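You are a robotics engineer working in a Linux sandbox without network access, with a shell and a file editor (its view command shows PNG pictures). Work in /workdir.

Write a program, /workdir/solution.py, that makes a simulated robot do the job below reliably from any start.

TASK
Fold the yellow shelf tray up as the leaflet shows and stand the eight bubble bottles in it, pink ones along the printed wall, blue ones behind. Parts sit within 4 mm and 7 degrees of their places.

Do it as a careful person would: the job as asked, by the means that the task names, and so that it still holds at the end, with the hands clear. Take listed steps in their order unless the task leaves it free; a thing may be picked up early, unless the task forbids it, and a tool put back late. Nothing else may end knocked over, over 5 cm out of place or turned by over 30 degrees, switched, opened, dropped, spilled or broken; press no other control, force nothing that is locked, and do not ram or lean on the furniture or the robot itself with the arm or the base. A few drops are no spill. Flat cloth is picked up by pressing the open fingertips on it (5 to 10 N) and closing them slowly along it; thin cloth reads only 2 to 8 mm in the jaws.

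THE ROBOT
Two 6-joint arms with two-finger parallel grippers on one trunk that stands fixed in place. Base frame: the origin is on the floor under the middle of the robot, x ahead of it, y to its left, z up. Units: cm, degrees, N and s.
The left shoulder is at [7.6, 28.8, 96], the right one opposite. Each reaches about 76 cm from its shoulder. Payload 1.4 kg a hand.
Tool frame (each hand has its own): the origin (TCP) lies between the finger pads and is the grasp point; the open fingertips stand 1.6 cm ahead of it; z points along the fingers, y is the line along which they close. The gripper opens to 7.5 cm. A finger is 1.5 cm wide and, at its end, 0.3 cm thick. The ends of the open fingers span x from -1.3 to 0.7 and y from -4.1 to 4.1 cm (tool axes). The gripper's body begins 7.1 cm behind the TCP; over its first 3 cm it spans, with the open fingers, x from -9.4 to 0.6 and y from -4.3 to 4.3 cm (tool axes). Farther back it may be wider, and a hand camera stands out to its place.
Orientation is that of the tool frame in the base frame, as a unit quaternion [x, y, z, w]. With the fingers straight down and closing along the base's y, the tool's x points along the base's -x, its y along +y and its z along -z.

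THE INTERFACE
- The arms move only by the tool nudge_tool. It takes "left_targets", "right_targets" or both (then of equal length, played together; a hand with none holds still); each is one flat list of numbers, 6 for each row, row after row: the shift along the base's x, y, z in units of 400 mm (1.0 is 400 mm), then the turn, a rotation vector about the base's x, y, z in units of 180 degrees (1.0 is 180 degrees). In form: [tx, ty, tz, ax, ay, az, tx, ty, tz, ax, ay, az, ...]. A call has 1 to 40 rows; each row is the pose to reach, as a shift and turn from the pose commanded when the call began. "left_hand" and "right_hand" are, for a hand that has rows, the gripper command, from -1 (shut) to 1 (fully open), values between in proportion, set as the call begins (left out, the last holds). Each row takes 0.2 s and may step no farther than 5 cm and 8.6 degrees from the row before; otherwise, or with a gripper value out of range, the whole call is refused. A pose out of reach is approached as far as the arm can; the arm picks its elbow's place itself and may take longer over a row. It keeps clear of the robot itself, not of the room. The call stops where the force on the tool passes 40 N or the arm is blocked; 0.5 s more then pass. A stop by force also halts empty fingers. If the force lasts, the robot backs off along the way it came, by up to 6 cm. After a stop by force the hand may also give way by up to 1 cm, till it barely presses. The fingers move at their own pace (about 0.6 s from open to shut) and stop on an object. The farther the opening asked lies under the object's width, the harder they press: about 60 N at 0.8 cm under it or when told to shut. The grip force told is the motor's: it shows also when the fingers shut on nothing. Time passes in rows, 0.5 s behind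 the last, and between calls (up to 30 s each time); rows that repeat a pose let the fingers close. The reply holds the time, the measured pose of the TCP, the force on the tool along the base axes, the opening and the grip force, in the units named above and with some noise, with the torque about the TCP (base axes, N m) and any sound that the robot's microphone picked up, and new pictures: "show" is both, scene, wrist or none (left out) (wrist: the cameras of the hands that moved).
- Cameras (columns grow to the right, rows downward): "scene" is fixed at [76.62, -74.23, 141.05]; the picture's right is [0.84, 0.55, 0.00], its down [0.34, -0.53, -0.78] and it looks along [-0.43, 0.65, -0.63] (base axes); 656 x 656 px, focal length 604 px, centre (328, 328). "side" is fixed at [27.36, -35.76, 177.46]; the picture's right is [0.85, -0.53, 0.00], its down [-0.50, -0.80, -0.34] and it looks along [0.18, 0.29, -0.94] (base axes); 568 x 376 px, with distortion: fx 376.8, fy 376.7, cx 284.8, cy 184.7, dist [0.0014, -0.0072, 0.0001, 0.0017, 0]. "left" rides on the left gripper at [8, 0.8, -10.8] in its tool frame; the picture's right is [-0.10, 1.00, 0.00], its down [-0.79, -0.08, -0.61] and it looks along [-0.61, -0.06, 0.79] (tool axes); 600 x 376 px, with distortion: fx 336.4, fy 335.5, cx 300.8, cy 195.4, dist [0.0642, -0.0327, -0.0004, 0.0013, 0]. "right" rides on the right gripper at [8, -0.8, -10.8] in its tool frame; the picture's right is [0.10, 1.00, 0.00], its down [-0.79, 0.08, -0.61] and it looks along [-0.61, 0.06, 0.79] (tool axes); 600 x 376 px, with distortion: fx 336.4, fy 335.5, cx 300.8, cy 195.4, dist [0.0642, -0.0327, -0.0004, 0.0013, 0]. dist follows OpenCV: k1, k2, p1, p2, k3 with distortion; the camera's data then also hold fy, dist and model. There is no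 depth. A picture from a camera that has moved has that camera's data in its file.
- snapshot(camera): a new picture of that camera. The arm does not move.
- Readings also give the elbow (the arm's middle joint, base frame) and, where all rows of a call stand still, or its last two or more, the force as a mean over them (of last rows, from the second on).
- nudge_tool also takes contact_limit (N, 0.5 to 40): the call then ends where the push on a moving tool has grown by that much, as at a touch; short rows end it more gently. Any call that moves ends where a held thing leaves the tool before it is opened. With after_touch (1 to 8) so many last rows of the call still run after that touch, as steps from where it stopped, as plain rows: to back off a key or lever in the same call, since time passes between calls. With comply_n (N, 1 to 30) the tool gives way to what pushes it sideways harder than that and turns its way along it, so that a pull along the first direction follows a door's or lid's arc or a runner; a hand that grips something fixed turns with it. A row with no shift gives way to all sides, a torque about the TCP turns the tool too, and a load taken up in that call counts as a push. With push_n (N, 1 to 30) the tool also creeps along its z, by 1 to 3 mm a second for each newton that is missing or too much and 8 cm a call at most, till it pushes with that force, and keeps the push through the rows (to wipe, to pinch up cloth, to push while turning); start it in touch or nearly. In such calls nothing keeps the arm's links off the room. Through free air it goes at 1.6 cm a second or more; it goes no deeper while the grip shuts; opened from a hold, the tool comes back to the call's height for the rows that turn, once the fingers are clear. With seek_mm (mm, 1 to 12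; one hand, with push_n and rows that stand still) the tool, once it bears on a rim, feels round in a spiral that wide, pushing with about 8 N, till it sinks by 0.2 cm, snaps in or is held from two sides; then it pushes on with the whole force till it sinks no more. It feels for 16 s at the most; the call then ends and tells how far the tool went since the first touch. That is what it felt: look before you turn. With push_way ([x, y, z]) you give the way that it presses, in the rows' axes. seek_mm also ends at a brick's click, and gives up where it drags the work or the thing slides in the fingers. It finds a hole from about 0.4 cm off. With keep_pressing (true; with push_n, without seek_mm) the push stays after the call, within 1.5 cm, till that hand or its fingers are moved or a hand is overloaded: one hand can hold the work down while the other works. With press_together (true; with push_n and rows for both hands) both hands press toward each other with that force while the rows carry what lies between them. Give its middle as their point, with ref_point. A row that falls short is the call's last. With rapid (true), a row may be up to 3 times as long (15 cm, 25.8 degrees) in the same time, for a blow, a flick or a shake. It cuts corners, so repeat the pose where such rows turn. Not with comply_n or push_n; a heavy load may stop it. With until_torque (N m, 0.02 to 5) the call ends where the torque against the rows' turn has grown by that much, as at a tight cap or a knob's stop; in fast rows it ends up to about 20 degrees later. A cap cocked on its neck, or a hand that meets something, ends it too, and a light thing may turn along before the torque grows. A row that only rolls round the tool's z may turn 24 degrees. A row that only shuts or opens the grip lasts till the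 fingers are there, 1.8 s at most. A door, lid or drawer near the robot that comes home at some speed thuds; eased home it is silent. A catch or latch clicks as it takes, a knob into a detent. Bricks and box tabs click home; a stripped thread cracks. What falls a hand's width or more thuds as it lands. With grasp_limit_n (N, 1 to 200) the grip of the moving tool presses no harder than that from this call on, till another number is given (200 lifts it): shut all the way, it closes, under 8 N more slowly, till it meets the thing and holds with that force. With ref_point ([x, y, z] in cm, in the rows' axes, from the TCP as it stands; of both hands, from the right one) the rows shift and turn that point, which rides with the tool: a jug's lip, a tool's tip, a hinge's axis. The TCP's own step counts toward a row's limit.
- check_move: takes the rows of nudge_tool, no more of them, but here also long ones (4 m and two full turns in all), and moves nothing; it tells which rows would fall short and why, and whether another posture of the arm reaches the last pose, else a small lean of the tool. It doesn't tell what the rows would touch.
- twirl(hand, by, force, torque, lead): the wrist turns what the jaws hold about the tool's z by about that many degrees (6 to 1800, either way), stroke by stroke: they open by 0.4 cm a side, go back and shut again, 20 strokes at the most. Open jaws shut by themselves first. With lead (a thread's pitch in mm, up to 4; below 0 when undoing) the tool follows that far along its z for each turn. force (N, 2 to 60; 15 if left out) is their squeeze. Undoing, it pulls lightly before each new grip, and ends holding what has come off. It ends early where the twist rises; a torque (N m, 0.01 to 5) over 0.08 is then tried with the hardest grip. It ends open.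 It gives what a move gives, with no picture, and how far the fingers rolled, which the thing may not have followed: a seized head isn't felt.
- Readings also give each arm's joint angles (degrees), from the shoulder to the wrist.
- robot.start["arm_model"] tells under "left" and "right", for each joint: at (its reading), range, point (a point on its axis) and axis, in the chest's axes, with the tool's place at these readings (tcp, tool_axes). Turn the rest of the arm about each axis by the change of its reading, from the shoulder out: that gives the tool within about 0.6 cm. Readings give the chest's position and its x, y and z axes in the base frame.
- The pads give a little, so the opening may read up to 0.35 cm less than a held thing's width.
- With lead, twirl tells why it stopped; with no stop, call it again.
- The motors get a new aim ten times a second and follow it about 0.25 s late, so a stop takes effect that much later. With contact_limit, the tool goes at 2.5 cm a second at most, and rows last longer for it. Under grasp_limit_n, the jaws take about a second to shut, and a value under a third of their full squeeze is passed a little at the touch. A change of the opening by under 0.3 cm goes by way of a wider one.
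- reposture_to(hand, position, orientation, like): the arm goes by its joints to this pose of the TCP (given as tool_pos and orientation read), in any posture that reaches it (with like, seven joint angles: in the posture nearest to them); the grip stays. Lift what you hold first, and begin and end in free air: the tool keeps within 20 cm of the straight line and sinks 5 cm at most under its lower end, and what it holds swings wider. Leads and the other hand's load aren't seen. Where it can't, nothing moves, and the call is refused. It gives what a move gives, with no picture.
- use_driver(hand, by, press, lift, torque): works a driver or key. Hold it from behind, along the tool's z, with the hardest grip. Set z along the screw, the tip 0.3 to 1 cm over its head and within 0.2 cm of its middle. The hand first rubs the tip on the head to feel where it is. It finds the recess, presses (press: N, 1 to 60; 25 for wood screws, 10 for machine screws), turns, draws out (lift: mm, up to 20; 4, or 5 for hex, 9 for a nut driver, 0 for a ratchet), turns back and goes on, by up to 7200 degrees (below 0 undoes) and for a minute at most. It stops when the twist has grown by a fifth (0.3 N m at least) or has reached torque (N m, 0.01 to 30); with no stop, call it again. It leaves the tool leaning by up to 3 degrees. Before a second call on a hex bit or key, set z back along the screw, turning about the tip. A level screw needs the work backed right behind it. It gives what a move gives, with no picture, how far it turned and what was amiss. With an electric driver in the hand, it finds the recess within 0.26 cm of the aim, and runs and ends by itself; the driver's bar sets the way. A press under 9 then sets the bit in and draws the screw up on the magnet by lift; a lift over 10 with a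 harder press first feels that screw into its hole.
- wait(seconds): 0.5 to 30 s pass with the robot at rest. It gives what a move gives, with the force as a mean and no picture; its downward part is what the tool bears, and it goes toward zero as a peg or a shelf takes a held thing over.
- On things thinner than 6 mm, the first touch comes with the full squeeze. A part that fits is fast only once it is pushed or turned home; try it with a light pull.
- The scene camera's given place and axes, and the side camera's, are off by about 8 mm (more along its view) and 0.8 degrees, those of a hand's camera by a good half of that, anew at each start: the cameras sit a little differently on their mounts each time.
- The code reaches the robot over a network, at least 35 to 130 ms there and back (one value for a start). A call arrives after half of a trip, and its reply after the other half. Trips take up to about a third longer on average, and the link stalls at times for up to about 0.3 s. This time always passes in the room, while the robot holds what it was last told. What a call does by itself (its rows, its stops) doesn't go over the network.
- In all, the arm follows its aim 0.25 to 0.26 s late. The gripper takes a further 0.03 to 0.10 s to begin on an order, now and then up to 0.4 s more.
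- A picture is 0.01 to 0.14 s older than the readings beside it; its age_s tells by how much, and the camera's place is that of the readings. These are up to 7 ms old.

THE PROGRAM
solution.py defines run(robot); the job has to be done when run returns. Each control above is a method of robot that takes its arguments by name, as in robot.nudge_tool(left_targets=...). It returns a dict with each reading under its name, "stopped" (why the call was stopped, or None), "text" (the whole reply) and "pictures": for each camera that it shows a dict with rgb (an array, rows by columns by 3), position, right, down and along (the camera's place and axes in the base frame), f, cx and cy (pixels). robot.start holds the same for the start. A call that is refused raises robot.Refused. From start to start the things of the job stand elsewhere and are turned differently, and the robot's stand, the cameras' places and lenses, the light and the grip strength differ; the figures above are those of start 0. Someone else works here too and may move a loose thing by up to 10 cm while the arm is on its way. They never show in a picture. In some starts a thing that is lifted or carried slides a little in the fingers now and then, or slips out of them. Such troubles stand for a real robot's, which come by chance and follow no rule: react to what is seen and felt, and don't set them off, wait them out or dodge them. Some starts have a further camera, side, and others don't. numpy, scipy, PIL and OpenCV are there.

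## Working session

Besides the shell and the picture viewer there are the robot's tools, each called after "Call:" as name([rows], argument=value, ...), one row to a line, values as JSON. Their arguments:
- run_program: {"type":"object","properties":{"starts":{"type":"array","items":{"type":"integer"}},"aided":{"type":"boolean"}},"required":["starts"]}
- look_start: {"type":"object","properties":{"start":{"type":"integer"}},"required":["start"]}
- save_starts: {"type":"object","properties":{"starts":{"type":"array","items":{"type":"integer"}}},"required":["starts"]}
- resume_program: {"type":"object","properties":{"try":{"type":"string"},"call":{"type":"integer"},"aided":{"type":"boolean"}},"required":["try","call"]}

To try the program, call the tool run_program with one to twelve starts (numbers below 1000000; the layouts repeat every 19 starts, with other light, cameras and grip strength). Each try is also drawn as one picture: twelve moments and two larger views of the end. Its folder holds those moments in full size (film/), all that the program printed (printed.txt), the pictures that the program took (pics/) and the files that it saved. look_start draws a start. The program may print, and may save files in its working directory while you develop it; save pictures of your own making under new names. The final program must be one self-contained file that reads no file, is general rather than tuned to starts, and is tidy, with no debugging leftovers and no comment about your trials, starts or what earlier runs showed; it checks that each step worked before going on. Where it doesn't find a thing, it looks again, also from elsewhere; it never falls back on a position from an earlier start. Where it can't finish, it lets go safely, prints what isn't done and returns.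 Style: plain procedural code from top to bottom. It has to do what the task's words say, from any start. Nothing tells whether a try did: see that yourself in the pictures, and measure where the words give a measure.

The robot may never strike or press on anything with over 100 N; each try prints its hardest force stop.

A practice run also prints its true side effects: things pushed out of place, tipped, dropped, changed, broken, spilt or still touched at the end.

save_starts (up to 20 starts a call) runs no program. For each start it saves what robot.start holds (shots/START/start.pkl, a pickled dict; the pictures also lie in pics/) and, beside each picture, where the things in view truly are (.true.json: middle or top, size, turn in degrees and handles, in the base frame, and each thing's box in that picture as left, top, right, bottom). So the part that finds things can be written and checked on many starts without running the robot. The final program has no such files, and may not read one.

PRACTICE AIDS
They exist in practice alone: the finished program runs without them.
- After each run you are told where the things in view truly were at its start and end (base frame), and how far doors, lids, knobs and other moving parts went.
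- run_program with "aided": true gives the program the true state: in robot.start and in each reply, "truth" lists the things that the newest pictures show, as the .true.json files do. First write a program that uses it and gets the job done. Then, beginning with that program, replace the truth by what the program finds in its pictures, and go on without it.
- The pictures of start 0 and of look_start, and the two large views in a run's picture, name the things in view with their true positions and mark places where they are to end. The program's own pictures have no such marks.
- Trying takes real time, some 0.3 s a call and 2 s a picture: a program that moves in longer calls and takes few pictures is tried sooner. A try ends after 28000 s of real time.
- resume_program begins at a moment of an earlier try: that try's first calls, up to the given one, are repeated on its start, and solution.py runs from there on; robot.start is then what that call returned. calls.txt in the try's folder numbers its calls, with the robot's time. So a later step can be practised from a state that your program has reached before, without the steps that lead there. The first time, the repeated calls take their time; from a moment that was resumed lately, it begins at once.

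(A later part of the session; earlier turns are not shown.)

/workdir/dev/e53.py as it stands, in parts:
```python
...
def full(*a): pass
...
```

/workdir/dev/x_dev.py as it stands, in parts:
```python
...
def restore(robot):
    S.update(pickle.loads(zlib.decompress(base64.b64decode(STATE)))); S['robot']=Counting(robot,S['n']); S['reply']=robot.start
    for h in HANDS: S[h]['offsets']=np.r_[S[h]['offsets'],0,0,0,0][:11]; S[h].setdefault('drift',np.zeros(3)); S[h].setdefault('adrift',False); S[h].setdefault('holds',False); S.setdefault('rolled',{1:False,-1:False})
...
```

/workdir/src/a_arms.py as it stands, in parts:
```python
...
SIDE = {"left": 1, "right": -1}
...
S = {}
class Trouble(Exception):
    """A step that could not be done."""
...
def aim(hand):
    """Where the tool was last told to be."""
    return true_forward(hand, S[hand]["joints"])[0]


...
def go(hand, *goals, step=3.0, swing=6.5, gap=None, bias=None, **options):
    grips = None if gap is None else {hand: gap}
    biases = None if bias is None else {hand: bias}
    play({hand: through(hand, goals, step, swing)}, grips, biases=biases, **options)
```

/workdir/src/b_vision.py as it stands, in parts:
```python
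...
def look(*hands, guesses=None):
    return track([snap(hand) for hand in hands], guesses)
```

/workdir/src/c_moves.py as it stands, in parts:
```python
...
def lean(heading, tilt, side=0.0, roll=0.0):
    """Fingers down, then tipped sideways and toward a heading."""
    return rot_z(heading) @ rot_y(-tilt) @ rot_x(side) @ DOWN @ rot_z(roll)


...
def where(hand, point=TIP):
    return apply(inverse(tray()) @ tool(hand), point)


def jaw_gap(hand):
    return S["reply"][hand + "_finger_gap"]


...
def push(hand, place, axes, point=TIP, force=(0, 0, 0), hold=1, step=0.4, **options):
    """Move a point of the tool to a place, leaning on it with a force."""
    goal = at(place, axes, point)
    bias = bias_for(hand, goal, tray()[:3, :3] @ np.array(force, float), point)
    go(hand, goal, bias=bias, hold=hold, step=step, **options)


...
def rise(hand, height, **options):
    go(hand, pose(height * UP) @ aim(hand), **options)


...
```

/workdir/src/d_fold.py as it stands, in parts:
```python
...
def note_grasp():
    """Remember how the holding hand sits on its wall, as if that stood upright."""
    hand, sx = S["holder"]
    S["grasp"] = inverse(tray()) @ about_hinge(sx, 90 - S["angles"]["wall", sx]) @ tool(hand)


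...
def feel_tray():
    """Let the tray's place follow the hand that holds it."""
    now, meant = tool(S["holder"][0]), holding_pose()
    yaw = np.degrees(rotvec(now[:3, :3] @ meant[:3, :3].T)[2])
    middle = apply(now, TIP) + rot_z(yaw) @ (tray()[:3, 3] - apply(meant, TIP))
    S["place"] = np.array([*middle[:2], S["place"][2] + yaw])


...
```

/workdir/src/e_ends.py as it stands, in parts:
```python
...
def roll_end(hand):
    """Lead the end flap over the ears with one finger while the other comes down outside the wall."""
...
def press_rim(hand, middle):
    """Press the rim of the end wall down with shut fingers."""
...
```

```bash
cd /workdir; cat src/d0_survey.py src/d_fold.py src/g_run.py; cat dev/x_dev.py; cat mk.sh dev/e50.py dev/e54.py dev/e53.py dev/ck.py
```

```text
# ---------------------------------------------------------------- survey

def azimuth(hand, point):
    dx, dy = np.asarray(point)[:2] - S[hand]["points"][0, :2]
    return np.degrees(np.arctan2(dy, dx))


def overview(hand):
    """Pictures of the hand's half of the table."""
    views = []
    for x, y, heading in ((24, 34, 0), (35, 44, -55), (31, 10, -10), (36, 18, 70)):
        go(hand, pose((x, y * SIDE[hand], 98), lean(heading * SIDE[hand], 0)), step=4.5, swing=8, hold=1, gap=7.5)
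        views.append(snap(hand))
    go(hand, rest_pose(hand), step=4.5, swing=8)
    return views


def sight_blank(hand):
    """Close views of the flat blank, each with the camera's pose in the tray's frame."""
    side, sightings, correction = SIDE[hand], [], None
    heading = azimuth(hand, S["place"]) - S["place"][2]
    for ahead, height, tilt, roll in ((-2, 17, 8, 0), (1, 10, 15, -45 * side), (-1, 9, 22, 30 * side), (2, 15, 15, -15 * side)):
        for back in range(20):
            goal = at(rot_z(heading) @ [ahead - back, 0, height + min(0.5 * back, 4)], lean(heading, tilt, roll=roll))
            if room(hand, goal) > 4 and solve(hand, goal)[0][2] > 42:
                break
        go(hand, goal, step=4.5, swing=8, hold=1)
        view = snap(hand)
        camera = hand_camera(view)
        if correction is None:
            correction = tray() @ inverse(tray_frame(search_tray([view])[0]))
        sightings.append(sight(view, correction @ camera))
    go(hand, rest_pose(hand), step=4.5, swing=8)
    return sightings


def survey():
    """Find the blank, the bottles and the free part of the table, and learn the arms' errors on the way."""
    play({hand: through(hand, [rest_pose(hand)], 4.5, 8) for hand in HANDS}, dict.fromkeys(HANDS, 7.5))
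    views = {hand: overview(hand) for hand in HANDS}
    for hand in HANDS:
        S[hand]["mount"], count = fit_mount(views[hand])
    views = [dict(view, covered=mask_hands(view)) for hand in HANDS for view in views[hand]]
    S["place"], score = search_tray(views)
    if score < 0.4:
        raise Trouble("the blank is not in sight")
    close = sight_blank("left") + sight_blank("right")
    calibrate([sighting for sighting in close if sighting["agreeing"] > 70])
    sightings = [sighting for sighting in close + [sight(view, hand_camera(view)) for view in views] if sighting["agreeing"] > 70]
    misfit = calibrate(sightings)
    print('rms', misfit, len(sightings), S["place"], S['left']['offsets'], S['right']['offsets'])
    if misfit > 2 or len(sightings) < 8:
        raise Trouble("the pictures of the blank do not agree")
    views += [sighting["view"] for sighting in close]
    S["bottles"] = find_bottles(views, "blue") + find_bottles(views, "pink")
    S["clearance"] = map_table(views, S["bottles"])
    return views


def find_tray():
    """Look for the tray all over the table."""
    let_go()
    S["place"], score = search_tray(overview("left") + overview("right"))
    if score < 0.4:
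        raise Trouble("the tray is not in sight")


def inspect(hand, guesses=None, sx=1):
    """Look at the tray from above the hand's own end, and search for it if it is not there."""
    for _ in range(3):
        stand_by(hand, sx)
        if "holder" in S:
            feel_tray()
        angles = dict(S["angles"])
        if look(hand, guesses=guesses) > 0.35:
            if "holder" in S:
                note_grasp()
            return
        S["angles"], held = angles, "holder" in S
        find_tray()
        if held:
            break
    raise Trouble("the tray does not look as it should")


# ---------------------------------------------------------------- long walls

WALL_HEIGHT = WALL_EDGE - WALL_HINGE


def on_wall(sx, y, angle, height=WALL_HEIGHT):
    angle = np.radians(angle)
    return np.array([sx * (WALL_HINGE + height * np.cos(angle)), y, CARD / 2 + height * np.sin(angle)])


def astride(hand, sx, roll):
    """Jaws across a long wall, leaning to the hand's own side and rolled outward."""
    return rot_y(roll * sx) @ lean(-90 * SIDE[hand], 35)


def fingertip(hand, sx, gap):
    """The tip of the finger on the side sx of a hand astride a long wall."""
    return TIP + [0, sx * SIDE[hand] * gap / 2, 0]


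def touch_wall_edge(hand, sx, y, roll):
    axes, outer = astride(hand, sx, roll), fingertip(hand, sx, 7.2)
    travel(hand, at((sx * 11, y, 0.8), axes, outer), level=2.5, gap=7.2, hold=1, grasp_limit_n=200)
    push(hand, (sx * 11, y, -0.1), axes, outer, (0, 0, -3))
    for force in (5, 7):
        push(hand, where(hand, outer) - [sx * 0.7, 0, 0], axes, outer, (-sx * force, 0, -2))
        note('touch', hand, tip=outer)
        if sx * where(hand, outer)[0] < WALL_EDGE + 0.25:
            break


def prise_wall(hand, sx, y):
    """One finger pins the floor while the other lifts the wall's edge, to give the crease a first set."""
    touch_wall_edge(hand, sx, y, 5)
    inner, force = fingertip(hand, -sx, 7.2), (-sx * 10, 0, -19)
    push(hand, [*where(hand, inner)[:2], 0.2], astride(hand, sx, 2), inner, (-sx * 7, 0, -13), swing=1)
    for roll in (1, 0, -3, -6, -9, -12, -15, -18, -21, -24, -26):
        inner = fingertip(hand, -sx, jaw_gap(hand))
        press(hand, astride(hand, sx, roll), inner, force, swing=1.2, gap=0, grasp_limit_n=11, hold=1 if roll > -6 else 5)
        if jaw_gap(hand) < 5:
            break
    else:
        wait(5)
        note(roll, hand)
        press(hand, astride(hand, sx, -12), inner, (-sx * 5, 0, -15), swing=2)
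    press(hand, astride(hand, sx, -5), inner, (0, 0, -5), swing=3, gap=7.5)
    rise(hand, 1, hold=1)
    note('rest', hand, True)


def sweep_wall(hand, sx, y):
    """Carry the edge of a wall that stands clear of the table up its arc."""
    touch_wall_edge(hand, sx, y, 10)
    outer, angle = fingertip(hand, sx, 7.2), 20
    for _ in range(16):
        place = [on_wall(sx, y, min(angle + 20, 85))[0], y, min(on_wall(sx, y, angle + 14)[2] - 1.7, 2.3)]
        axes = astride(hand, sx, min(10, (90 - angle) / 4))
        push(hand, place, axes, outer, (-sx * min(8, 11 - angle / 12), 0, 1.5 - angle / 25), step=0.3, hold=3)
        reach = sx * where(hand, outer)[0] - WALL_HINGE - 1.5 * sx * axes[0, 2] - 0.1
        angle = max(angle + 3, np.degrees(np.arccos(np.clip(reach / WALL_HEIGHT, -1, 1))))
        note(round(angle), hand)
        if angle > 72:
            break
    wait(3)
    push(hand, on_wall(sx, y, 90, 2.2) - [sx * 1.6, 0, 0], astride(hand, sx, 0), force=(-sx * 2, 0, -1))
    note('back', hand)


def pinch_wall(hand, sx, y, angle):
    push(hand, on_wall(sx, y, angle, 2.0), astride(hand, sx, 90 - angle), force=(0, 0, -2), step=0.3,
         gap=0, grasp_limit_n=70, hold=6)
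    note('pinch', hand, tip=TIP)
    if not 0.08 < jaw_gap(hand) < 0.8:
        raise Trouble("the wall is not in the jaws")
    S["angles"]["wall", sx] = wall_in_hand(hand, sx)
    S["holder"], S[hand]["holds"] = (hand, sx), True
    note_grasp()


def wall_in_hand(hand, sx):
    """Take the tray's place from the wall in the jaws; gives the wall's angle."""
    held = inverse(tray()) @ tool(hand)
    normal, point = held[:3, 1] * np.sign(held[0, 1]), apply(held, TIP)
    yaw = np.degrees(np.arctan2(normal[1], normal[0]))
    foot = point + rot_z(yaw) @ [(point[2] - CARD / 2) * normal[2] / np.hypot(*normal[:2]), 0, 0]
    middle = foot - rot_z(yaw) @ [sx * WALL_HINGE, foot[1], 0]
    S["place"] = np.array([*apply(tray(), middle)[:2], S["place"][2] + yaw])
    return 90 + sx * np.degrees(np.arcsin(normal[2]))


def about_hinge(sx, degrees):
    """The motion that folds a long wall further by some degrees."""
    point, swing = np.array([sx * WALL_HINGE, 0, CARD / 2]), rot_y(-sx * degrees)
    return tray() @ pose(point - swing @ point, swing) @ inverse(tray())


def bear(hand, goal, force, **options):
    """Go to a pose while leaning with a force given in the tray's axes."""
    go(hand, goal, bias=bias_for(hand, goal, tray()[:3, :3] @ np.array(force, float)), **options)


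def holder_axes(hand, sx):
    """How the other hand leans while it holds the floor for a hand that raises a wall."""
    choices = [lean(0, tilt + 8 * sx, 25 * SIDE[hand]) for tilt in (7, 12, 17, 22, 27)]
    return max(choices, key=lambda axes: min(15, *(room(OTHER[hand], at((0, 0, z), axes)) for z in (0, 9))))


def hold_floor(hand, axes, force):
    travel(hand, at((0, 0, 1.4), axes), gap=0, grasp_limit_n=200)
    push(hand, (0, 0, CARD), axes, force=(0, 0, -9))
    press(hand, axes, TIP, force)


def lift_wall(hand, sx):
    """Bring a wall that still lies low upright and into the jaws, while the other hand holds the floor."""
    name, y, place = ("wall", sx), 5.5 * SIDE[hand], S["place"]
    hold_floor(OTHER[hand], holder_axes(hand, sx), (3 * sx, 0, -12))
    for _ in range(8):
        travel(hand, at((sx * 8, y, 6), astride(hand, sx, 5)), level=18 if where(hand)[2] > 15 else 6, gap=7.2, hold=1)
        if look(hand, guesses=span(name, 0, 45)) < 0.35 or np.linalg.norm((S["place"] - place)[:2]) > 2.5:
            raise Trouble("the tray has moved")
        if S["angles"][name] > 15:
            break
        prise_wall(hand, sx, y)
    sweep_wall(hand, sx, y)
    pinch_wall(hand, sx, y, 90)
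    travel(OTHER[hand], at((0, -12 * SIDE[hand], 14), lean(0, 15, 25 * SIDE[hand])))


def raise_wall(hand, sx):
    """Raise a long wall, bring the tray to where the arm has room, and bend the wall on until it stays upright."""
    name = ("wall", sx)
    inspect(hand, span(name, 0, 110), sx)
    if S["angles"][name] < 45:
        lift_wall(hand, sx)
    else:
        take_wall(hand, sx, 5.5)
    move_tray(S["bending place"])
    for angle in (105, 120, 132, 140, 147):
        set_tray(angle, 7, step=0.4)
        note(angle, hand)
    wait(8)
    drop_wall()
    S["angles"].update({("ear", sx, sy): -8.0 for sy in (1, -1)})
    S["angles"]["wall", -sx] = min(S["angles"]["wall", -sx], 73.0)
    inspect(hand, span(name, 0, 110), sx)
    if S["angles"][name] < 78:
        raise Trouble("a long wall did not stay up")


def free_margin(place, points):
    """How far the table stays free round some points of a tray at a place, up to what is needed."""
    return min(3.0, clearance(apply(tray_frame(place), np.c_[points, np.zeros(len(points))])).min())


def roomiest(y, yaw, points):
    """The place for the tray, within the arms' best reach, that leaves these points the most free table."""
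    places = [np.array([x, y, yaw], float) for x in range(36, 45)]
    return max(places, key=lambda place: free_margin(place, points) - 0.1 * abs(place[0] - 41))


def plan_walls():
    """Choose the hand that raises the walls, the wall to begin with, and where to do the rest."""
    plans = []
    for hand in HANDS:
        for sx in (-1, 1):
            side, y = SIDE[hand], 5.5 * SIDE[hand]
            poses = [at((sx * 8, y, 8), astride(hand, sx, 5)),
                     at((sx * 11, y, 0), astride(hand, sx, 10), fingertip(hand, sx, 7.2)),
                     at((sx * 4.5, y, 0.2), astride(hand, sx, -21), fingertip(hand, -sx, 6))]
            holding = at((0, 0, 0), holder_axes(hand, sx))
            spare = min(room(OTHER[hand], holding), *(room(hand, goal) for goal in poses))
            flat = [(-sx * x, sy * y) for x, y in ((11.5, 5.5), (10.2, 12.7), (8.5, 15.2), (5, 21), (-5, 21), (-5.5, 15)) for sy in (1, -1)]
            place = roomiest(-4 * side, 17 * side, flat)
            margins = [free_margin(stop, flat) for stop in np.linspace(S["place"], place, 5)]
            score = min(spare, 18) / 3 + 2 * free_margin(S["place"], [(sx * 11.5, y)]) + margins[-1] + 2 * np.mean(margins)
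            score -= 20 * (not allowed(hand, *poses)) + abs(place[2] - S["place"][2]) / 40
            print(hand, sx, round(spare), place, np.round(margins,1), round(score,1))
            plans.append((score, hand, sx, place))
    _, hand, sx, S["bending place"] = max(plans, key=lambda plan: plan[0])
    S["work"] = roomiest(0, 0, [(sx * x, sy * y) for x, y in ((9, 14), (7, 24)) for sx in (1, -1) for sy in (1, -1)])
    return hand, sx


# ---------------------------------------------------------------- holding the tray by a long wall

def take_wall(hand, sx, out=4.0):
    y, angle = out * SIDE[hand], S["angles"]["wall", sx]
    axes = astride(hand, sx, 90 - angle)
    travel(hand, at(on_wall(sx, y, angle, 6.5), axes), gap=4.5, grasp_limit_n=200)
    push(hand, on_wall(sx, y, angle, 2.0), axes, step=1.0)
    pinch_wall(hand, sx, y, angle)


def note_grasp():
    """Remember how the holding hand sits on its wall, as if that stood upright."""
    hand, sx = S["holder"]
    S["grasp"] = inverse(tray()) @ about_hinge(sx, 90 - S["angles"]["wall", sx]) @ tool(hand)


def holding_pose():
    sx = S["holder"][1]
    return about_hinge(sx, S["angles"]["wall", sx] - 90) @ tray() @ S["grasp"]


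def set_tray(angle, force=8, step=1.2):
    """Press the tray on the table at its place, with the wall in the hand at an angle."""
    hand, sx = S["holder"]
    S["angles"]["wall", sx] = angle
    bear(hand, holding_pose(), (0, 0, -force), step=step, swing=3, hold=1)


def move_tray(place):
    set_tray(88, 3)
    S["place"] = np.array(place, float)
    set_tray(88, 3)


def feel_tray():
    """Let the tray's place follow the hand that holds it."""
    now, meant = tool(S["holder"][0]), holding_pose()
    yaw = np.degrees(rotvec(now[:3, :3] @ meant[:3, :3].T)[2])
    middle = apply(now, TIP) + rot_z(yaw) @ (tray()[:3, 3] - apply(meant, TIP))
    S["place"] = np.array([*middle[:2], S["place"][2] + yaw])


def drop_wall():
    set_tray(87, 2, step=0.6)
    feel_tray()
    hand, _ = S.pop("holder")
    S[hand]["holds"] = False
    go(hand, aim(hand), gap=3.5, hold=2)
    rise(hand, 7)


# ---------------------------------------------------------------- ears

def on_ear(sx, sy, angle):
    """Where the fingertip stands to hold an ear at an angle, and the way it pushes."""
    frame = panel_frames({**S["angles"], ("ear", sx, sy): angle})["ear", sx, sy]
    way = unit(frame[:3, 2] * [1, 1, 0])
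    touch = apply(frame, (sx * (WALL_HINGE + 4.0), sy * (EAR_HINGE + 3.2), 0))
    middle = touch - way * (1.4 * abs(way[0]) + 0.8 * abs(way[1]))
    return np.array([middle[0], middle[1] - sy * 0.4, touch[2] - 2.4]), way


def bend_ear(hand, sx, goal):
    sy, axes, point = SIDE[hand], lean(0, 15 + 5 * sx, -15 * SIDE[hand]), np.array([0.05, 0, 1.6])
    angles = np.arange(-30, 181, 5)
    places = np.array([on_ear(sx, sy, angle)[0] for angle in angles])
    travel(hand, at(places[0], axes, point), level=9, gap=0, grasp_limit_n=200)
    S["angles"]["ear", sx, sy] = 45.0
    go(hand, *[at(place, axes, point) for place in places[2:26:2]], step=1.0)
    target = 100
    for _ in range(9):
        feel_tray()
        angle = angles[np.linalg.norm(places[:, :2] - where(hand, point)[:2], axis=1).argmin()]
        note(angle, hand)
        if angle >= goal:
            break
        target = min(target + 18, goal + 50, angle + 50)
        place, way = on_ear(sx, sy, min(target, goal + 5))
        push(hand, place, axes, point, way * (2 + max(0, target - goal) / 12), step=0.5)
    wait(7)
    note('held', hand)
    go(hand, *[at(on_ear(sx, sy, angle)[0], axes, point) for angle in (120, 100, 70)], step=0.8, hold=1)
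    rise(hand, 6)
    note('rest', hand, True)


def fold_ear(hand, sx):
    """Push an ear in at the hand's own end, while the other hand holds its wall."""
    name = ("ear", sx, SIDE[hand])
    inspect(hand, span(name, -15, 150) if S["angles"][name] > 15 else None, sx)
    take_wall(OTHER[hand], sx)
    move_tray(S["work"])
    set_tray(86)
    inspect(hand, sx=sx)
    for goal in (142 - 3 * sx, 150, 155):
        if S["angles"][name] < 80:
            bend_ear(hand, sx, goal)
            inspect(hand, span(name, -15, 150), sx)
    drop_wall()
    if S["angles"][name] < 75:
        raise Trouble("an ear did not stay in")


# ---------------------------------------------------------------- the job

def begin_walls():
    """Make room, and raise the first long wall."""
    if "first wall" in S:
        inspect(S["wall hand"], span(("wall", S["first wall"]), 0, 110), S["first wall"])
    if "first wall" not in S or S["angles"]["wall", S["first wall"]] < 15:
        S["wall hand"], S["first wall"] = plan_walls()
    clear_room()
    raise_wall(S["wall hand"], S["first wall"])


def raise_walls():
    persist(begin_walls)
    persist(raise_wall, S["wall hand"], -S["first wall"])


def fold_ears():
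    for hand in HANDS:
        for sx in (1, -1):
            persist(fold_ear, hand, sx)


def fold_ends():
    for hand in HANDS:
        persist(close_end, hand)


def fill_tray():
    for colour, slot in SLOTS:
        persist(fill_slot, colour, slot)
        persist(align_bottles, hand_for(slot), 0.2)

import pickle, base64, zlib
np.set_printoptions(suppress=True,precision=2,linewidth=200)
class Counting:
    def __init__(s,r,n=0): s.r=r; s.n=n; s.start=r.start; s.Refused=r.Refused
    def __getattr__(s,k):
        f=getattr(s.r,k)
        def g(*a,**kw):
            s.n+=1; out=f(*a,**kw)
            if out.get('stopped') and not ('left the tool' in out['stopped']): print('\n  STOP call',s.n,out['stopped'])
            elif out.get('stopped'): print('\n  left-tool call',s.n,out['stopped'][:60],out['left_force'],out['right_force'])
            if 'out of reach' in out['text']: print('\n  SHORT call',s.n,[l for l in out['text'].split('\n') if 'out of reach' in l])
            if 'heard' in out['text']: print('\n  SOUND call',s.n,[l for l in out['text'].split('\n') if 'heard' in l])
            return out
        return g
def checkpoint(name):
    d={k:v for k,v in S.items() if k not in('robot','reply')}; d['n']=S['robot'].n
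    pickle.dump(d,open(f'ck_{name}.pkl','wb')); print('\ncheckpoint',name,'call',d['n'])
def restore(robot):
    S.update(pickle.loads(zlib.decompress(base64.b64decode(STATE)))); S['robot']=Counting(robot,S['n']); S['reply']=robot.start
    for h in HANDS: S[h]['offsets']=np.r_[S[h]['offsets'],0,0,0,0][:11]; S[h].setdefault('drift',np.zeros(3)); S[h].setdefault('adrift',False); S[h].setdefault('holds',False); S.setdefault('rolled',{1:False,-1:False})
def truth(r=None):
    r=r or S['reply']; o={}
    for t in r.get('truth',[]):
        if 'yellow' in t['name']:
            n=''.join(w[0] for w in t['name'].split()[3:])
            o[n or 'T']=t['now'] if n else (t['centre'],t['yaw'],t['tilt'])
    return o
KEYS={'fw':('wall',-1),'bw':('wall',1),'lfe':('ear',-1,1),'rfe':('ear',-1,-1),'lbe':('ear',1,1),'rbe':('ear',1,-1),'low':('outer',1),'row':('outer',-1),'lwt':('top',1),'rwt':('top',-1),'liw':('inner',1),'riw':('inner',-1)}
LAST={}
def Ft(h): return np.array(S['reply'][h+'_force'])@tray()[:3,:3]
def note(tag,h,end=False,tip=None):
    t=truth(); ch=' '.join(f'{k}={v}' for k,v in t.items() if (LAST.get(k)!=v if k=='T' else abs(v-LAST.get(k,0))>.9)); LAST.update({k:v for k,v in t.items() if f'{k}=' in ch})
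    print(f' [{tag} {ch} g{jaw_gap(h)}/{jaw_force(h):.0f} F'+','.join(f'{v:.0f}' for v in Ft(h))+(' H'+','.join(f'{v:.0f}' for v in Ft(OTHER[h])) if np.abs(S[OTHER[h]]['bias']).max()>0 else '')+(f' {where(h,tip)}' if tip is not None else '')+']',end='\n' if end else '')
def scene(h='left',show='scene'):
    call('nudge_tool',**{h+'_targets':[0.]*6},show=show)
OFF=np.array([.13,.96,1.1])
def tlook():
    scene(); t=truth()
    if 'T' in t: S['place']=np.array([*t['T'][0][:2],t['T'][1]+90])+OFF
    for k,v in t.items():
        if k!='T': S['angles'][KEYS[k]]=v
_track=track; NAME={v:k for k,v in KEYS.items()}
def track(views,spans=None):
    import copy
    if 'robot' not in S: return _track(views,spans)
    st=copy.deepcopy({k:v for k,v in S.items() if k not in('robot','reply')}); sup=_track(views,spans); t=truth()
    pickle.dump(([{k:v for k,v in w.items() if k not in('light','yellow','card','covered','blue','pink','red','bottle','shades')} for w in views],st,spans,{**LAST,**t}),open(f"v_{S['robot'].n}.pkl",'wb'))
    print(f"\n look{S['robot'].n} {sup:.2f}",S['place'],('d',S['place']-[*t['T'][0][:2],t['T'][1]+90]) [1] if 'T' in t else '',' '.join(f"{NAME[k]}={v:.0f}/{t.get(NAME[k],'')}" for k,v in S['angles'].items() if k in (spans or [{}])[0] or abs(v-t.get(NAME[k],v))>4))
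    return sup
def guard(f):
    def run(robot):
        try: f(robot)
        except Trouble as e: print('TROUBLE',e)
    return run
def keep(name,views):
    views=[{k:v for k,v in w.items() if k not in('light','yellow','card','covered','blue','pink','red','bottle','shades')} for w in views]
    pickle.dump((views,{k:v for k,v in S.items() if k not in('robot','reply')},truth()),open(f'v_{name}.pkl','wb'))
def adrift(h):
    S[h].update(bias=np.zeros(6),command=reading(h,S['reply']),adrift=True); S[h]['joints']=joints_now(h)
def full(h,tag):
    o={}; e='r' if h=='right' else 'l'
    scene(h,'wrist'); o.update(truth())
    if e+'iw' not in o: scene(OTHER[h],'wrist'); o.update(truth())
    print(' |',tag,[o.get(k) for k in(e+'ow',e+'wt',e+'iw')],jaw_gap(h),round(jaw_force(h)),Ft(h).round(0),where(h)[1:],end='')
    return o.get(e+'wt',0)
def btruth(tag,p,frame=None):
    c=[t for t in S['reply'].get('truth',[]) if 'bottle' in t['name']]
    if not c: return
    t=min(c,key=lambda t:np.linalg.norm(np.array(t['centre'][:2])-p[:2]))
    mid=p+5.9*UP if frame is None else apply(frame,5.9*UP)
    print(f' <{tag}',mid-t['centre'],t['tilt'],end='> ')
def check(h,*goals):
    base=S[h]['command']; rows=[]; j=S[h]['joints']
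    for g in goals:
        j,miss=solve(h,g); row=forward(h,j)[0]
        rows+=[float(v) for v in np.r_[(row[:3,3]-base[:3,3])/40,rotvec(row[:3,:3]@base[:3,:3].T)/np.pi]]
    return S['robot'].r.check_move(**{h+'_targets':rows})
def terror(slot):
    T=[t for t in S['reply'].get('truth',[]) if t['name']=='yellow shelf tray']; B=[t for t in S['reply'].get('truth',[]) if 'bottle' in t['name']]
    if not T or not B: return ''
    e=apply(inverse(tray_frame([*T[0]['centre'][:2],T[0]['yaw']+90])),np.array([b['centre'] for b in B]))[:,:2]-slot[:2]
    return e[np.linalg.norm(e,axis=1).argmin()]
def begin(robot):
    S.update(robot=Counting(robot),reply=robot.start,clicks=0,rolled={1:False,-1:False},angles=dict.fromkeys(FOLDS,0.)); load_arms(robot.start)
def stages(names):
    for n in names.split():
        if n=='survey': persist(survey)
        else: globals()[n]()
        checkpoint(n); print('clock',S['reply']['clock'])
def dump(tag,view,*more):
    import copy
    if 'robot' not in S: return
    st=copy.deepcopy({k:v for k,v in S.items() if k not in('robot','reply')})
    pickle.dump(([{k:v for k,v in view.items() if k not in('light','yellow','card','covered','blue','pink','red','bottle','shades')}],st,more,S['reply'].get('truth')),open(f"{tag}_{S['robot'].n}.pkl",'wb'))
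#!/bin/bash
# mk.sh experiment [checkpoint]
cat src/*.py dev/x_dev.py > solution.py
if [ -n "$2" ]; then python3 -c "
import base64,zlib,sys; print('STATE='+repr(base64.b64encode(zlib.compress(open('$2','rb').read())).decode()))" >> solution.py; fi
cat $1 >> solution.py
import builtins
LOG=[]
def print(*a,end='\n',sep=' '):
    t=sep.join(str(x) for x in a)+end; LOG.append(t)
    if any(w in t for w in ('RETRY','STOP','SHORT','TROUBLE','checkpoint','thud')): builtins.print(t.strip().replace('the force on the tool passed its limit','F').split('(the readings')[0][:170])
def run(robot):
    try:
        begin(robot); stages('survey raise_walls fold_ears fold_ends fill_tray')
        for h in HANDS: travel(h,rest_pose(h))
    except Trouble as e: print('TROUBLE',e)
    finally: open('log.txt','w').write(''.join(LOG))
@guard
def run(robot):
    restore(robot)
    stages('fold_ends')
_call=call
def call(control,**a):
    r=_call(control,**a)
    if S.get('log'):
        print(S['robot'].n,np.array(a.get('left_targets',[0]*6)).reshape(-1,6)[[0,-1]].ravel()*([40]*3+[180]*3)*2 if 0 else np.array(a.get('left_targets',[0]*6))[-6:]*([40]*3+[180]*3),r['left_tool_pos'],r['left_force'],S['left']['bias'],r['left_joint angles'],[l for l in r['text'].split('\n')[18:]])
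    return r
def full(*a): pass
@guard
def run(robot):
    restore(robot)
    hand='left'; sy = SIDE[hand]; axes=lean(0,10)
    look(hand); note_grasp()
    roll_end(hand)
    feel_tray()
    for y, z, gap in ((9.3, 2.4, 3.2), (9.2, 1.3, 3.2), (9.7, 1.3, 2.2)):
        push(hand, (-2, sy * y, z), axes, gap=gap, hold=3)
    S['log']=1
    for squeeze in (0.14, 0.2):
        push(hand, (-2, sy * 10.2, 1.5), axes, gap=0, hold=7)
        thickness = jaw_gap(hand)
        middle = where(hand); print(middle)
        push(hand, middle, axes, force=(0, 0, -26), hold=2)
        push(hand, middle, axes, force=(0, 0, -26), gap=thickness - squeeze, hold=8)
        push(hand, (-2, sy * 10.2, 1.7 if thickness < 1.1 else 1.1), axes, gap=thickness + 0.35, hold=3)
import pickle,sys
v,st,sp,t=pickle.load(open(sys.argv[1],'rb')); st['n']=int(sys.argv[1].split('_')[-1][:-4])
pickle.dump(st,open('pics/ck_a.pkl','wb'))
```

```bash
cd /workdir; ls runs | tail -8; cat runs/116_start0/printed.txt | cut -c1-420; tail -12 runs/116_start0/calls.txt | cut -c1-300
```

```text
111_start0
112_start1
113_start1
114_start1
115_start0
115_start1
115_start2
116_start0

 look391 0.90 [42.17 -1.74  0.13] [-0.83 -0.14  0.13] 
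407 [ 0.    0.5   0.2   0.01 -0.01 -0.  ] [41.16, 8.0, 77.53] [0.8, -0.7, 4.5] [0. 0. 0. 0. 0. 0.] [30.7, 42.5, 0.0, 93.5, 34.3, 94.0, 29.6] ['right_elbow: [18.29, -23.69, 119.59]', "left joints allow a turn about the tool's z of: [150.0, -90.0]", 'chest position: [-0.02, 0.0, 95.99]', 'chest axes: [[1.0, 0.0, 0.0002], [0.0, 1.0, 0.0], [-0.0002, 0.0, 1.0]]', 'stops so far: 2, the hardest at 40 N']
[-1.89 10.13  1.73]
408 [-0.68  0.84 -1.49  2.34  1.49  0.19] [40.99, 8.22, 77.19] [1.1, 1.0, 24.6] [0. 0. 0. 0. 0. 0.] [30.5, 42.8, 0.0, 93.9, 34.0, 94.2, 29.4] ['right_elbow: [18.29, -23.69, 119.59]', "left joints allow a turn about the tool's z of: [150.0, -90.0]", 'chest position: [-0.04, 0.0, 95.99]', 'chest axes: [[1.0, 0.0, 0.0004], [0.0, 1.0, 0.0], [-0.0004, 0.0, 1.0]]', 'stops so far: 2, the hardest at 40 N']
409 [0. 0. 0. 0. 0. 0.] [41.23, 8.04, 77.59] [-0.3, -0.2, 0.1] [ 0.    1.95  1.05 -0.53  1.27  0.  ] [30.6, 42.4, 0.0, 93.6, 34.1, 94.0, 29.4] ['right_elbow: [18.29, -23.69, 119.59]', "left joints allow a turn about the tool's z of: [150.0, -90.0]", 'chest position: [-0.02, 0.0, 95.99]', 'chest axes: [[1.0, 0.0, 0.0001], [0.0, 1.0, 0.0], [-0.0001, 0.0, 1.0]]', 'stops so far: 2, the hardest at 40 N']
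410 [ 0.68 -0.83  1.69 -2.34 -1.48 -0.19] [41.07, 7.94, 77.46] [2.4, -1.6, -0.7] [ 0.    1.95  1.05 -0.53  1.27  0.  ] [30.8, 42.4, 0.0, 94.1, 33.6, 93.9, 29.4] ['right_elbow: [18.29, -23.69, 119.59]', "left joints allow a turn about the tool's z of: [150.0, -90.0]", 'chest position: [-0.02, 0.0, 95.99]', 'chest axes: [[1.0, 0.0, 0.0001], [0.0, 1.0, 0.0], [-0.0001, 0.0, 1.0]]', 'stops so far: 2, the hardest at 40 N']
411 [-0.   0.  -0.2  0.   0.   0. ] [41.06, 8.06, 77.42] [1.2, -1.2, 1.0] [0. 0. 0. 0. 0. 0.] [30.6, 42.2, 0.0, 94.4, 33.3, 93.9, 29.5] ['right_elbow: [18.29, -23.69, 119.59]', "left joints allow a turn about the tool's z of: [150.0, -90.0]", 'chest position: [-0.02, 0.0, 95.99]', 'chest axes: [[1.0, 0.0, 0.0001], [0.0, 1.0, 0.0], [-0.0001, 0.0, 1.0]]', 'stops so far: 2, the hardest at 40 N']
[-1.99 10.19  1.62]
412 [-0.78  0.89 -1.59  2.34  1.47  0.19] [40.87, 8.27, 77.02] [-1.1, -0.1, 24.8] [0. 0. 0. 0. 0. 0.] [30.6, 42.8, 0.0, 94.5, 33.4, 94.1, 29.4] ['right_elbow: [18.29, -23.69, 119.59]', "left joints allow a turn about the tool's z of: [150.0, -90.0]", 'chest position: [-0.05, 0.0, 95.99]', 'chest axes: [[1.0, 0.0, 0.0004], [0.0, 1.0, 0.0], [-0.0004, 0.0, 1.0]]', 'stops so far: 2, the hardest at 40 N']

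  SHORT call 413 ["left hand out of reach, approached as far as the arm can: row 1 (row 1: the arm can't take that pose from this posture; short by 0.0 cm and 3.0 degrees)"]
413 [0. 0. 0. 0. 0. 0.] [41.11, 8.07, 77.38] [-0.8, 0.5, 1.3] [ 0.    1.95  1.05 -0.53  1.27  0.  ] [30.6, 42.3, 0.0, 94.3, 33.4, 93.9, 29.4] ['right_joint angles: [27.0, 26.7, 0.0, 124.6, 6.8, 59.6, -59.5]', 'right_elbow: [18.29, -23.69, 119.59]', "left joints allow a turn about the tool's z of: [150.0, -90.0]", 'chest position: [-0.03, 0.0, 95.99]', 'chest axes: [[1.0, 0.0, 0.0002], [0.0, 1.0, 0.0], [-0.0002, 0.0, 
TROUBLE a pose was out of reach
402 700.3 s nudge_tool
403 701.6 s nudge_tool
404 703.2 s nudge_tool
405 705.0 s nudge_tool
406 706.5 s nudge_tool
407 708.9 s nudge_tool
408 710.1 s nudge_tool
409 713.7 s nudge_tool
410 715.1 s nudge_tool
411 717.2 s nudge_tool
412 718.4 s nudge_tool
413 721.0 s nudge_tool
```

```bash
cd /workdir; cat > dev/e55.py <<'E'
def pinch_end(hand):
    sy, axes, middle = SIDE[hand], lean(0, 10), None
    feel_tray()
    for y, z, gap in ((9.3, 2.4, 3.2), (9.2, 1.3, 3.2), (9.7, 1.3, 2.2)):
        push(hand, (-2, sy * y, z), axes, gap=gap, hold=3)
    for squeeze in (15, 22, 10, 30, 15):
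        push(hand, (-2, sy * 10.2, 1.5), axes, gap=0, hold=7, grasp_limit_n=200)
        thickness = jaw_gap(hand)
        full(hand, 'pinch')
        if thickness < 1.1:
            middle = where(hand)
            push(hand, middle, axes, force=(0, 0, -26), gap=0, grasp_limit_n=squeeze, hold=6)
            full(hand, squeeze)
        push(hand, (-2, sy * 10.2, 1.7 if thickness < 1.1 else 1.1), axes, gap=thickness + 0.35, hold=3, grasp_limit_n=200)
        full(hand, 'open')
        if S["clicks"] >= 2:
            break
    go(hand, aim(hand), gap=2.5, hold=3)
    rise(hand, 6, step=1.5)
    if middle is None:
        raise Trouble("an inner wall did not come upright")
    return middle
@guard
def run(robot):
    restore(robot)
    hand='left'; sy = SIDE[hand]; axes=lean(0,10)
    look(hand); note_grasp(); S['clicks']=0
    roll_end(hand)
    press_rim(hand, pinch_end(hand))
    full(hand,'end')
E
python3 dev/ck.py runs/115_start0/v_390.pkl; ./mk.sh dev/e55.py pics/ck_a.pkl; grep -n "look\|RETRY" runs/115_start2/log.txt | tail -22 | cut -c1-200
```

```text
102: look511 0.81 [41.23 -1.88  0.02] [-1.27 -0.08  0.02] lbe=96/89.5 lfe=85/89.5 low=89/89.6 lwt=84/76.6 liw=95/102.3
104: look520 0.80 [41.42 -2.02 -0.32] [-1.28 -0.22 -0.32] lwt=84/78.5
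108: look542 0.82 [41.45 -2.06 -0.46] [-1.25 -0.16 -0.46] 
110: look548 0.73 [41.43 -1.83 -0.12] [-1.27 -0.03 -0.12] lbe=96/89.4 lfe=84/89.4 row=0/ rwt=1/ riw=1/
112: look566 0.74 [40.65  0.04 -0.66] [-1.35  0.04  0.34] lbe=96/89.4 lfe=84/89.4 row=26/ rwt=2/ riw=2/1.4
114: look575 0.76 [40.89  1.79  0.03] [-1.41  0.09  0.03] lbe=96/89.4 lfe=84/89.4
120:RETRY close_end ('right',) stopped in row 4 (right hand): the held thing left the tool; the commanded pose is now the measured one
128: look613 0.68 [40.41  1.67  2.27] [-1.49 -0.03  0.27] row=41/43.4 rwt=38/19.9 riw=38/59.3
130: look622 0.76 [40.91  2.25  1.25] [-1.49 -0.05  0.25] lbe=96/89.4 lfe=84/89.5 riw=41/59.3
136:RETRY close_end ('right',) a pose was out of reach
138: look654 0.66 [40.48  4.08  2.4 ] [-1.32  0.08  0.4 ] row=40/51.2 rwt=48/-56.6 riw=50/84.5
140: look663 0.62 [41.18  2.24  0.83] [-1.22 -0.06 -0.17] lbe=96/89.4 lfe=84/89.4 riw=50/84.4
144:RETRY close_end ('right',) a pose was out of reach
146: look684 0.70 [40.9   3.87  0.92] [-1.2   0.07 -0.08] row=43/50.9 rwt=15/-64.0 riw=15/84.1
148: look693 0.74 [41.22  2.3  -0.21] [-1.18  0.1  -0.21] lbe=96/89.4 lfe=84/89.4 riw=15/84.1
150:RETRY close_end ('right',) the tabs of an end wall did not click
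152: look772 0.63 [40.64  2.25  0.12] [-1.56  0.05  0.12] row=46/17.3 rwt=22/6.8 riw=22/90.0
154: look781 0.59 [40.83  2.07  0.08] [-1.27  0.07  0.08] lbe=96/89.5 lfe=84/89.5 riw=22/90.0
156:RETRY close_end ('right',) the tabs of an end wall did not click
158: look859 0.65 [40.56  2.1  -0.06] [-1.44  0.2  -0.06] row=92/21.1 rwt=84/-1.9 riw=95/81.4
160: look868 0.69 [40.84  2.1   0.47] [-1.26  0.2   0.47] lbe=96/89.5 lfe=84/89.5 riw=95/81.4
162:RETRY close_end ('right',) the tabs of an end wall did not click
```

Call:
resume_program(try="115_start0", call=390, aided=true)

```text
start 0: the program ran to its end; ended at 729 s after 34 calls; force stops 0; side effects: shelf tray front is still touched; picture: runs/117_start0/film.png
truly, at the start (base frame, cm): yellow shelf tray middle [44.0, -1.8, 74.1], turned -108.0 degrees; small bubble bottle middle [41.3, 25.5, 79.9], turned 4.0 degrees; small bubble bottle middle [42.9, -30.2, 79.9], turned 167.0 degrees; small bubble bottle middle [44.5, 34.3, 79.9], turned 35.0 degrees; small bubble bottle middle [36.6, -38.7, 79.9], turned 72.0 degrees; small bubble bottle middle [56.8, -29.0, 79.9], turned 7.0 degrees; small bubble bottle middle [49.6, 22.2, 79.9], turned -28.0 degrees; small bubble bottle middle [58.8, -42.8, 79.9], turned 13.0 degrees; small bubble bottle middle [63.6, 21.7, 79.9], turned 69.0 degrees; yellow shelf tray front wall middle [36.5, 0.7, 74.1], turned to -0.0 degrees (shut 90.0, open 0.0); yellow shelf tray left front ear middle [40.6, 12.5, 74.1], turned to -0.0 degrees (shut 90.0, open 0.0); yellow shelf tray left outer wall middle [48.1, 10.5, 74.1], turned to 0.0 degrees (shut 90.0, open 0.0); yellow shelf tray left wall top middle [49.0, 13.2, 74.1], turned to -0.0 degrees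 (shut 90.0, open 0.0); yellow shelf tray left inner wall middle [49.8, 15.8, 74.1], turned to -0.0 degrees (shut 90.0, open 0.0); yellow shelf tray right front ear middle [32.7, -11.3, 74.1], turned to 0.0 degrees (shut 90.0, open 0.0); yellow shelf tray back wall middle [51.5, -4.3, 74.1], turned to -0.0 degrees (shut 90.0, open 0.0)
truly, at the end (base frame, cm): yellow shelf tray middle [43.0, -1.8, 74.1], turned -90.0 degrees; small bubble bottle middle [37.4, 34.9, 79.9], turned 20.0 degrees; small bubble bottle middle [43.4, -34.9, 79.9], turned 159.0 degrees; small bubble bottle middle [44.5, 34.3, 79.9], turned 35.0 degrees; small bubble bottle middle [36.6, -38.7, 79.9], turned 72.0 degrees; small bubble bottle middle [56.8, -29.0, 79.9], turned 7.0 degrees; small bubble bottle middle [52.5, 35.0, 79.9], turned -11.0 degrees; small bubble bottle middle [58.8, -42.8, 79.9], turned 13.0 degrees; small bubble bottle middle [63.6, 21.7, 79.9], turned 69.0 degrees; yellow shelf tray left wall top middle [42.9, 8.4, 79.0], turned to 91.9 degrees (shut 90.0, open 0.0); yellow shelf tray right front ear middle [39.8, -12.0, 76.6], turned to 89.0 degrees (shut 90.0, open 0.0); yellow shelf tray left inner wall middle [43.0, 8.0, 76.6], turned to 87.3 degrees (shut 90.0, open 0.0); yellow shelf tray left outer wall middle [42.9, 8.8, 76.6], turned to 89.4 degrees (shut 90.0, open 0.0); yellow shelf tray left back ear middle [46.2, 8.4, 76.6], turned to 89.4 degrees (shut 90.0, open 0.0); yellow shelf tray left front ear middle [39.8, 8.4, 76.6], turned to 89.4 degrees (shut 90.0, open 0.0); yellow shelf tray front wall middle [37.4, -1.8, 76.6], turned to 87.9 degrees (shut 90.0, open 0.0)
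truly, parts that move: yellow shelf tray front wall turns from 90 (shut) to 0 (open) degrees: -0 at the start, -0 to 88.7 on the way, 87.9 at the end; yellow shelf tray left front ear turns from 90 (shut) to 0 (open) degrees: -0 at the start, -0 to 90.1 on the way, 89.4 at the end; yellow shelf tray left outer wall turns from 90 (shut) to 0 (open) degrees: 0 at the start, 0 to 90.6 on the way, 89.4 at the end; yellow shelf tray left wall top turns from 90 (shut) to 0 (open) degrees: -0 at the start, -0 to 98.3 on the way, 91.9 at the end; yellow shelf tray left inner wall turns from 90 (shut) to 0 (open) degrees: -0 at the start, -0 to 106.5 on the way, 87.3 at the end; yellow shelf tray right front ear turns from 90 (shut) to 0 (open) degrees: 0 at the start, 0 to 89.1 on the way, 89 at the end; yellow shelf tray back wall turns from 90 (shut) to 0 (open) degrees: -0 at the start, -0 to 85.5 on the way, 85.5 at the end; yellow shelf tray right outer wall turns from 90 (shut) to 0 (open) degrees: 1 at the start, 0.9 to 1 on the way, 0.9 at the end

 look391 0.89 [42.18 -1.75  0.13] [-0.82 -0.15  0.13] 
 | roll [87.1, 90.0, 45.1] 3.17 2 [-2. -1.  2.] [9.44 3.1 ] | pinch [89.8, 73.8, 106.5] 0.85 59 [-0. -0.  3.] [10.11  1.74]
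  SOUND call 410 ['heard: click, click']
 | 15 [89.8, 81.9, 98.6] 0.9 16 [ 0. -0. 20.] [9.99 1.74] | open [89.5, 81.7, 97.4] 1.2 1 [ 2. -2. -0.] [10.22  1.55] | 22 [89.9, 93.3, 87.3] 0.0 45 [-0. -2. 21.] [10.01  5.36] | end [89.4, 91.9, 87.3] 0.0 45 [ 3. -2. -0.] [9.83 6.16]
```

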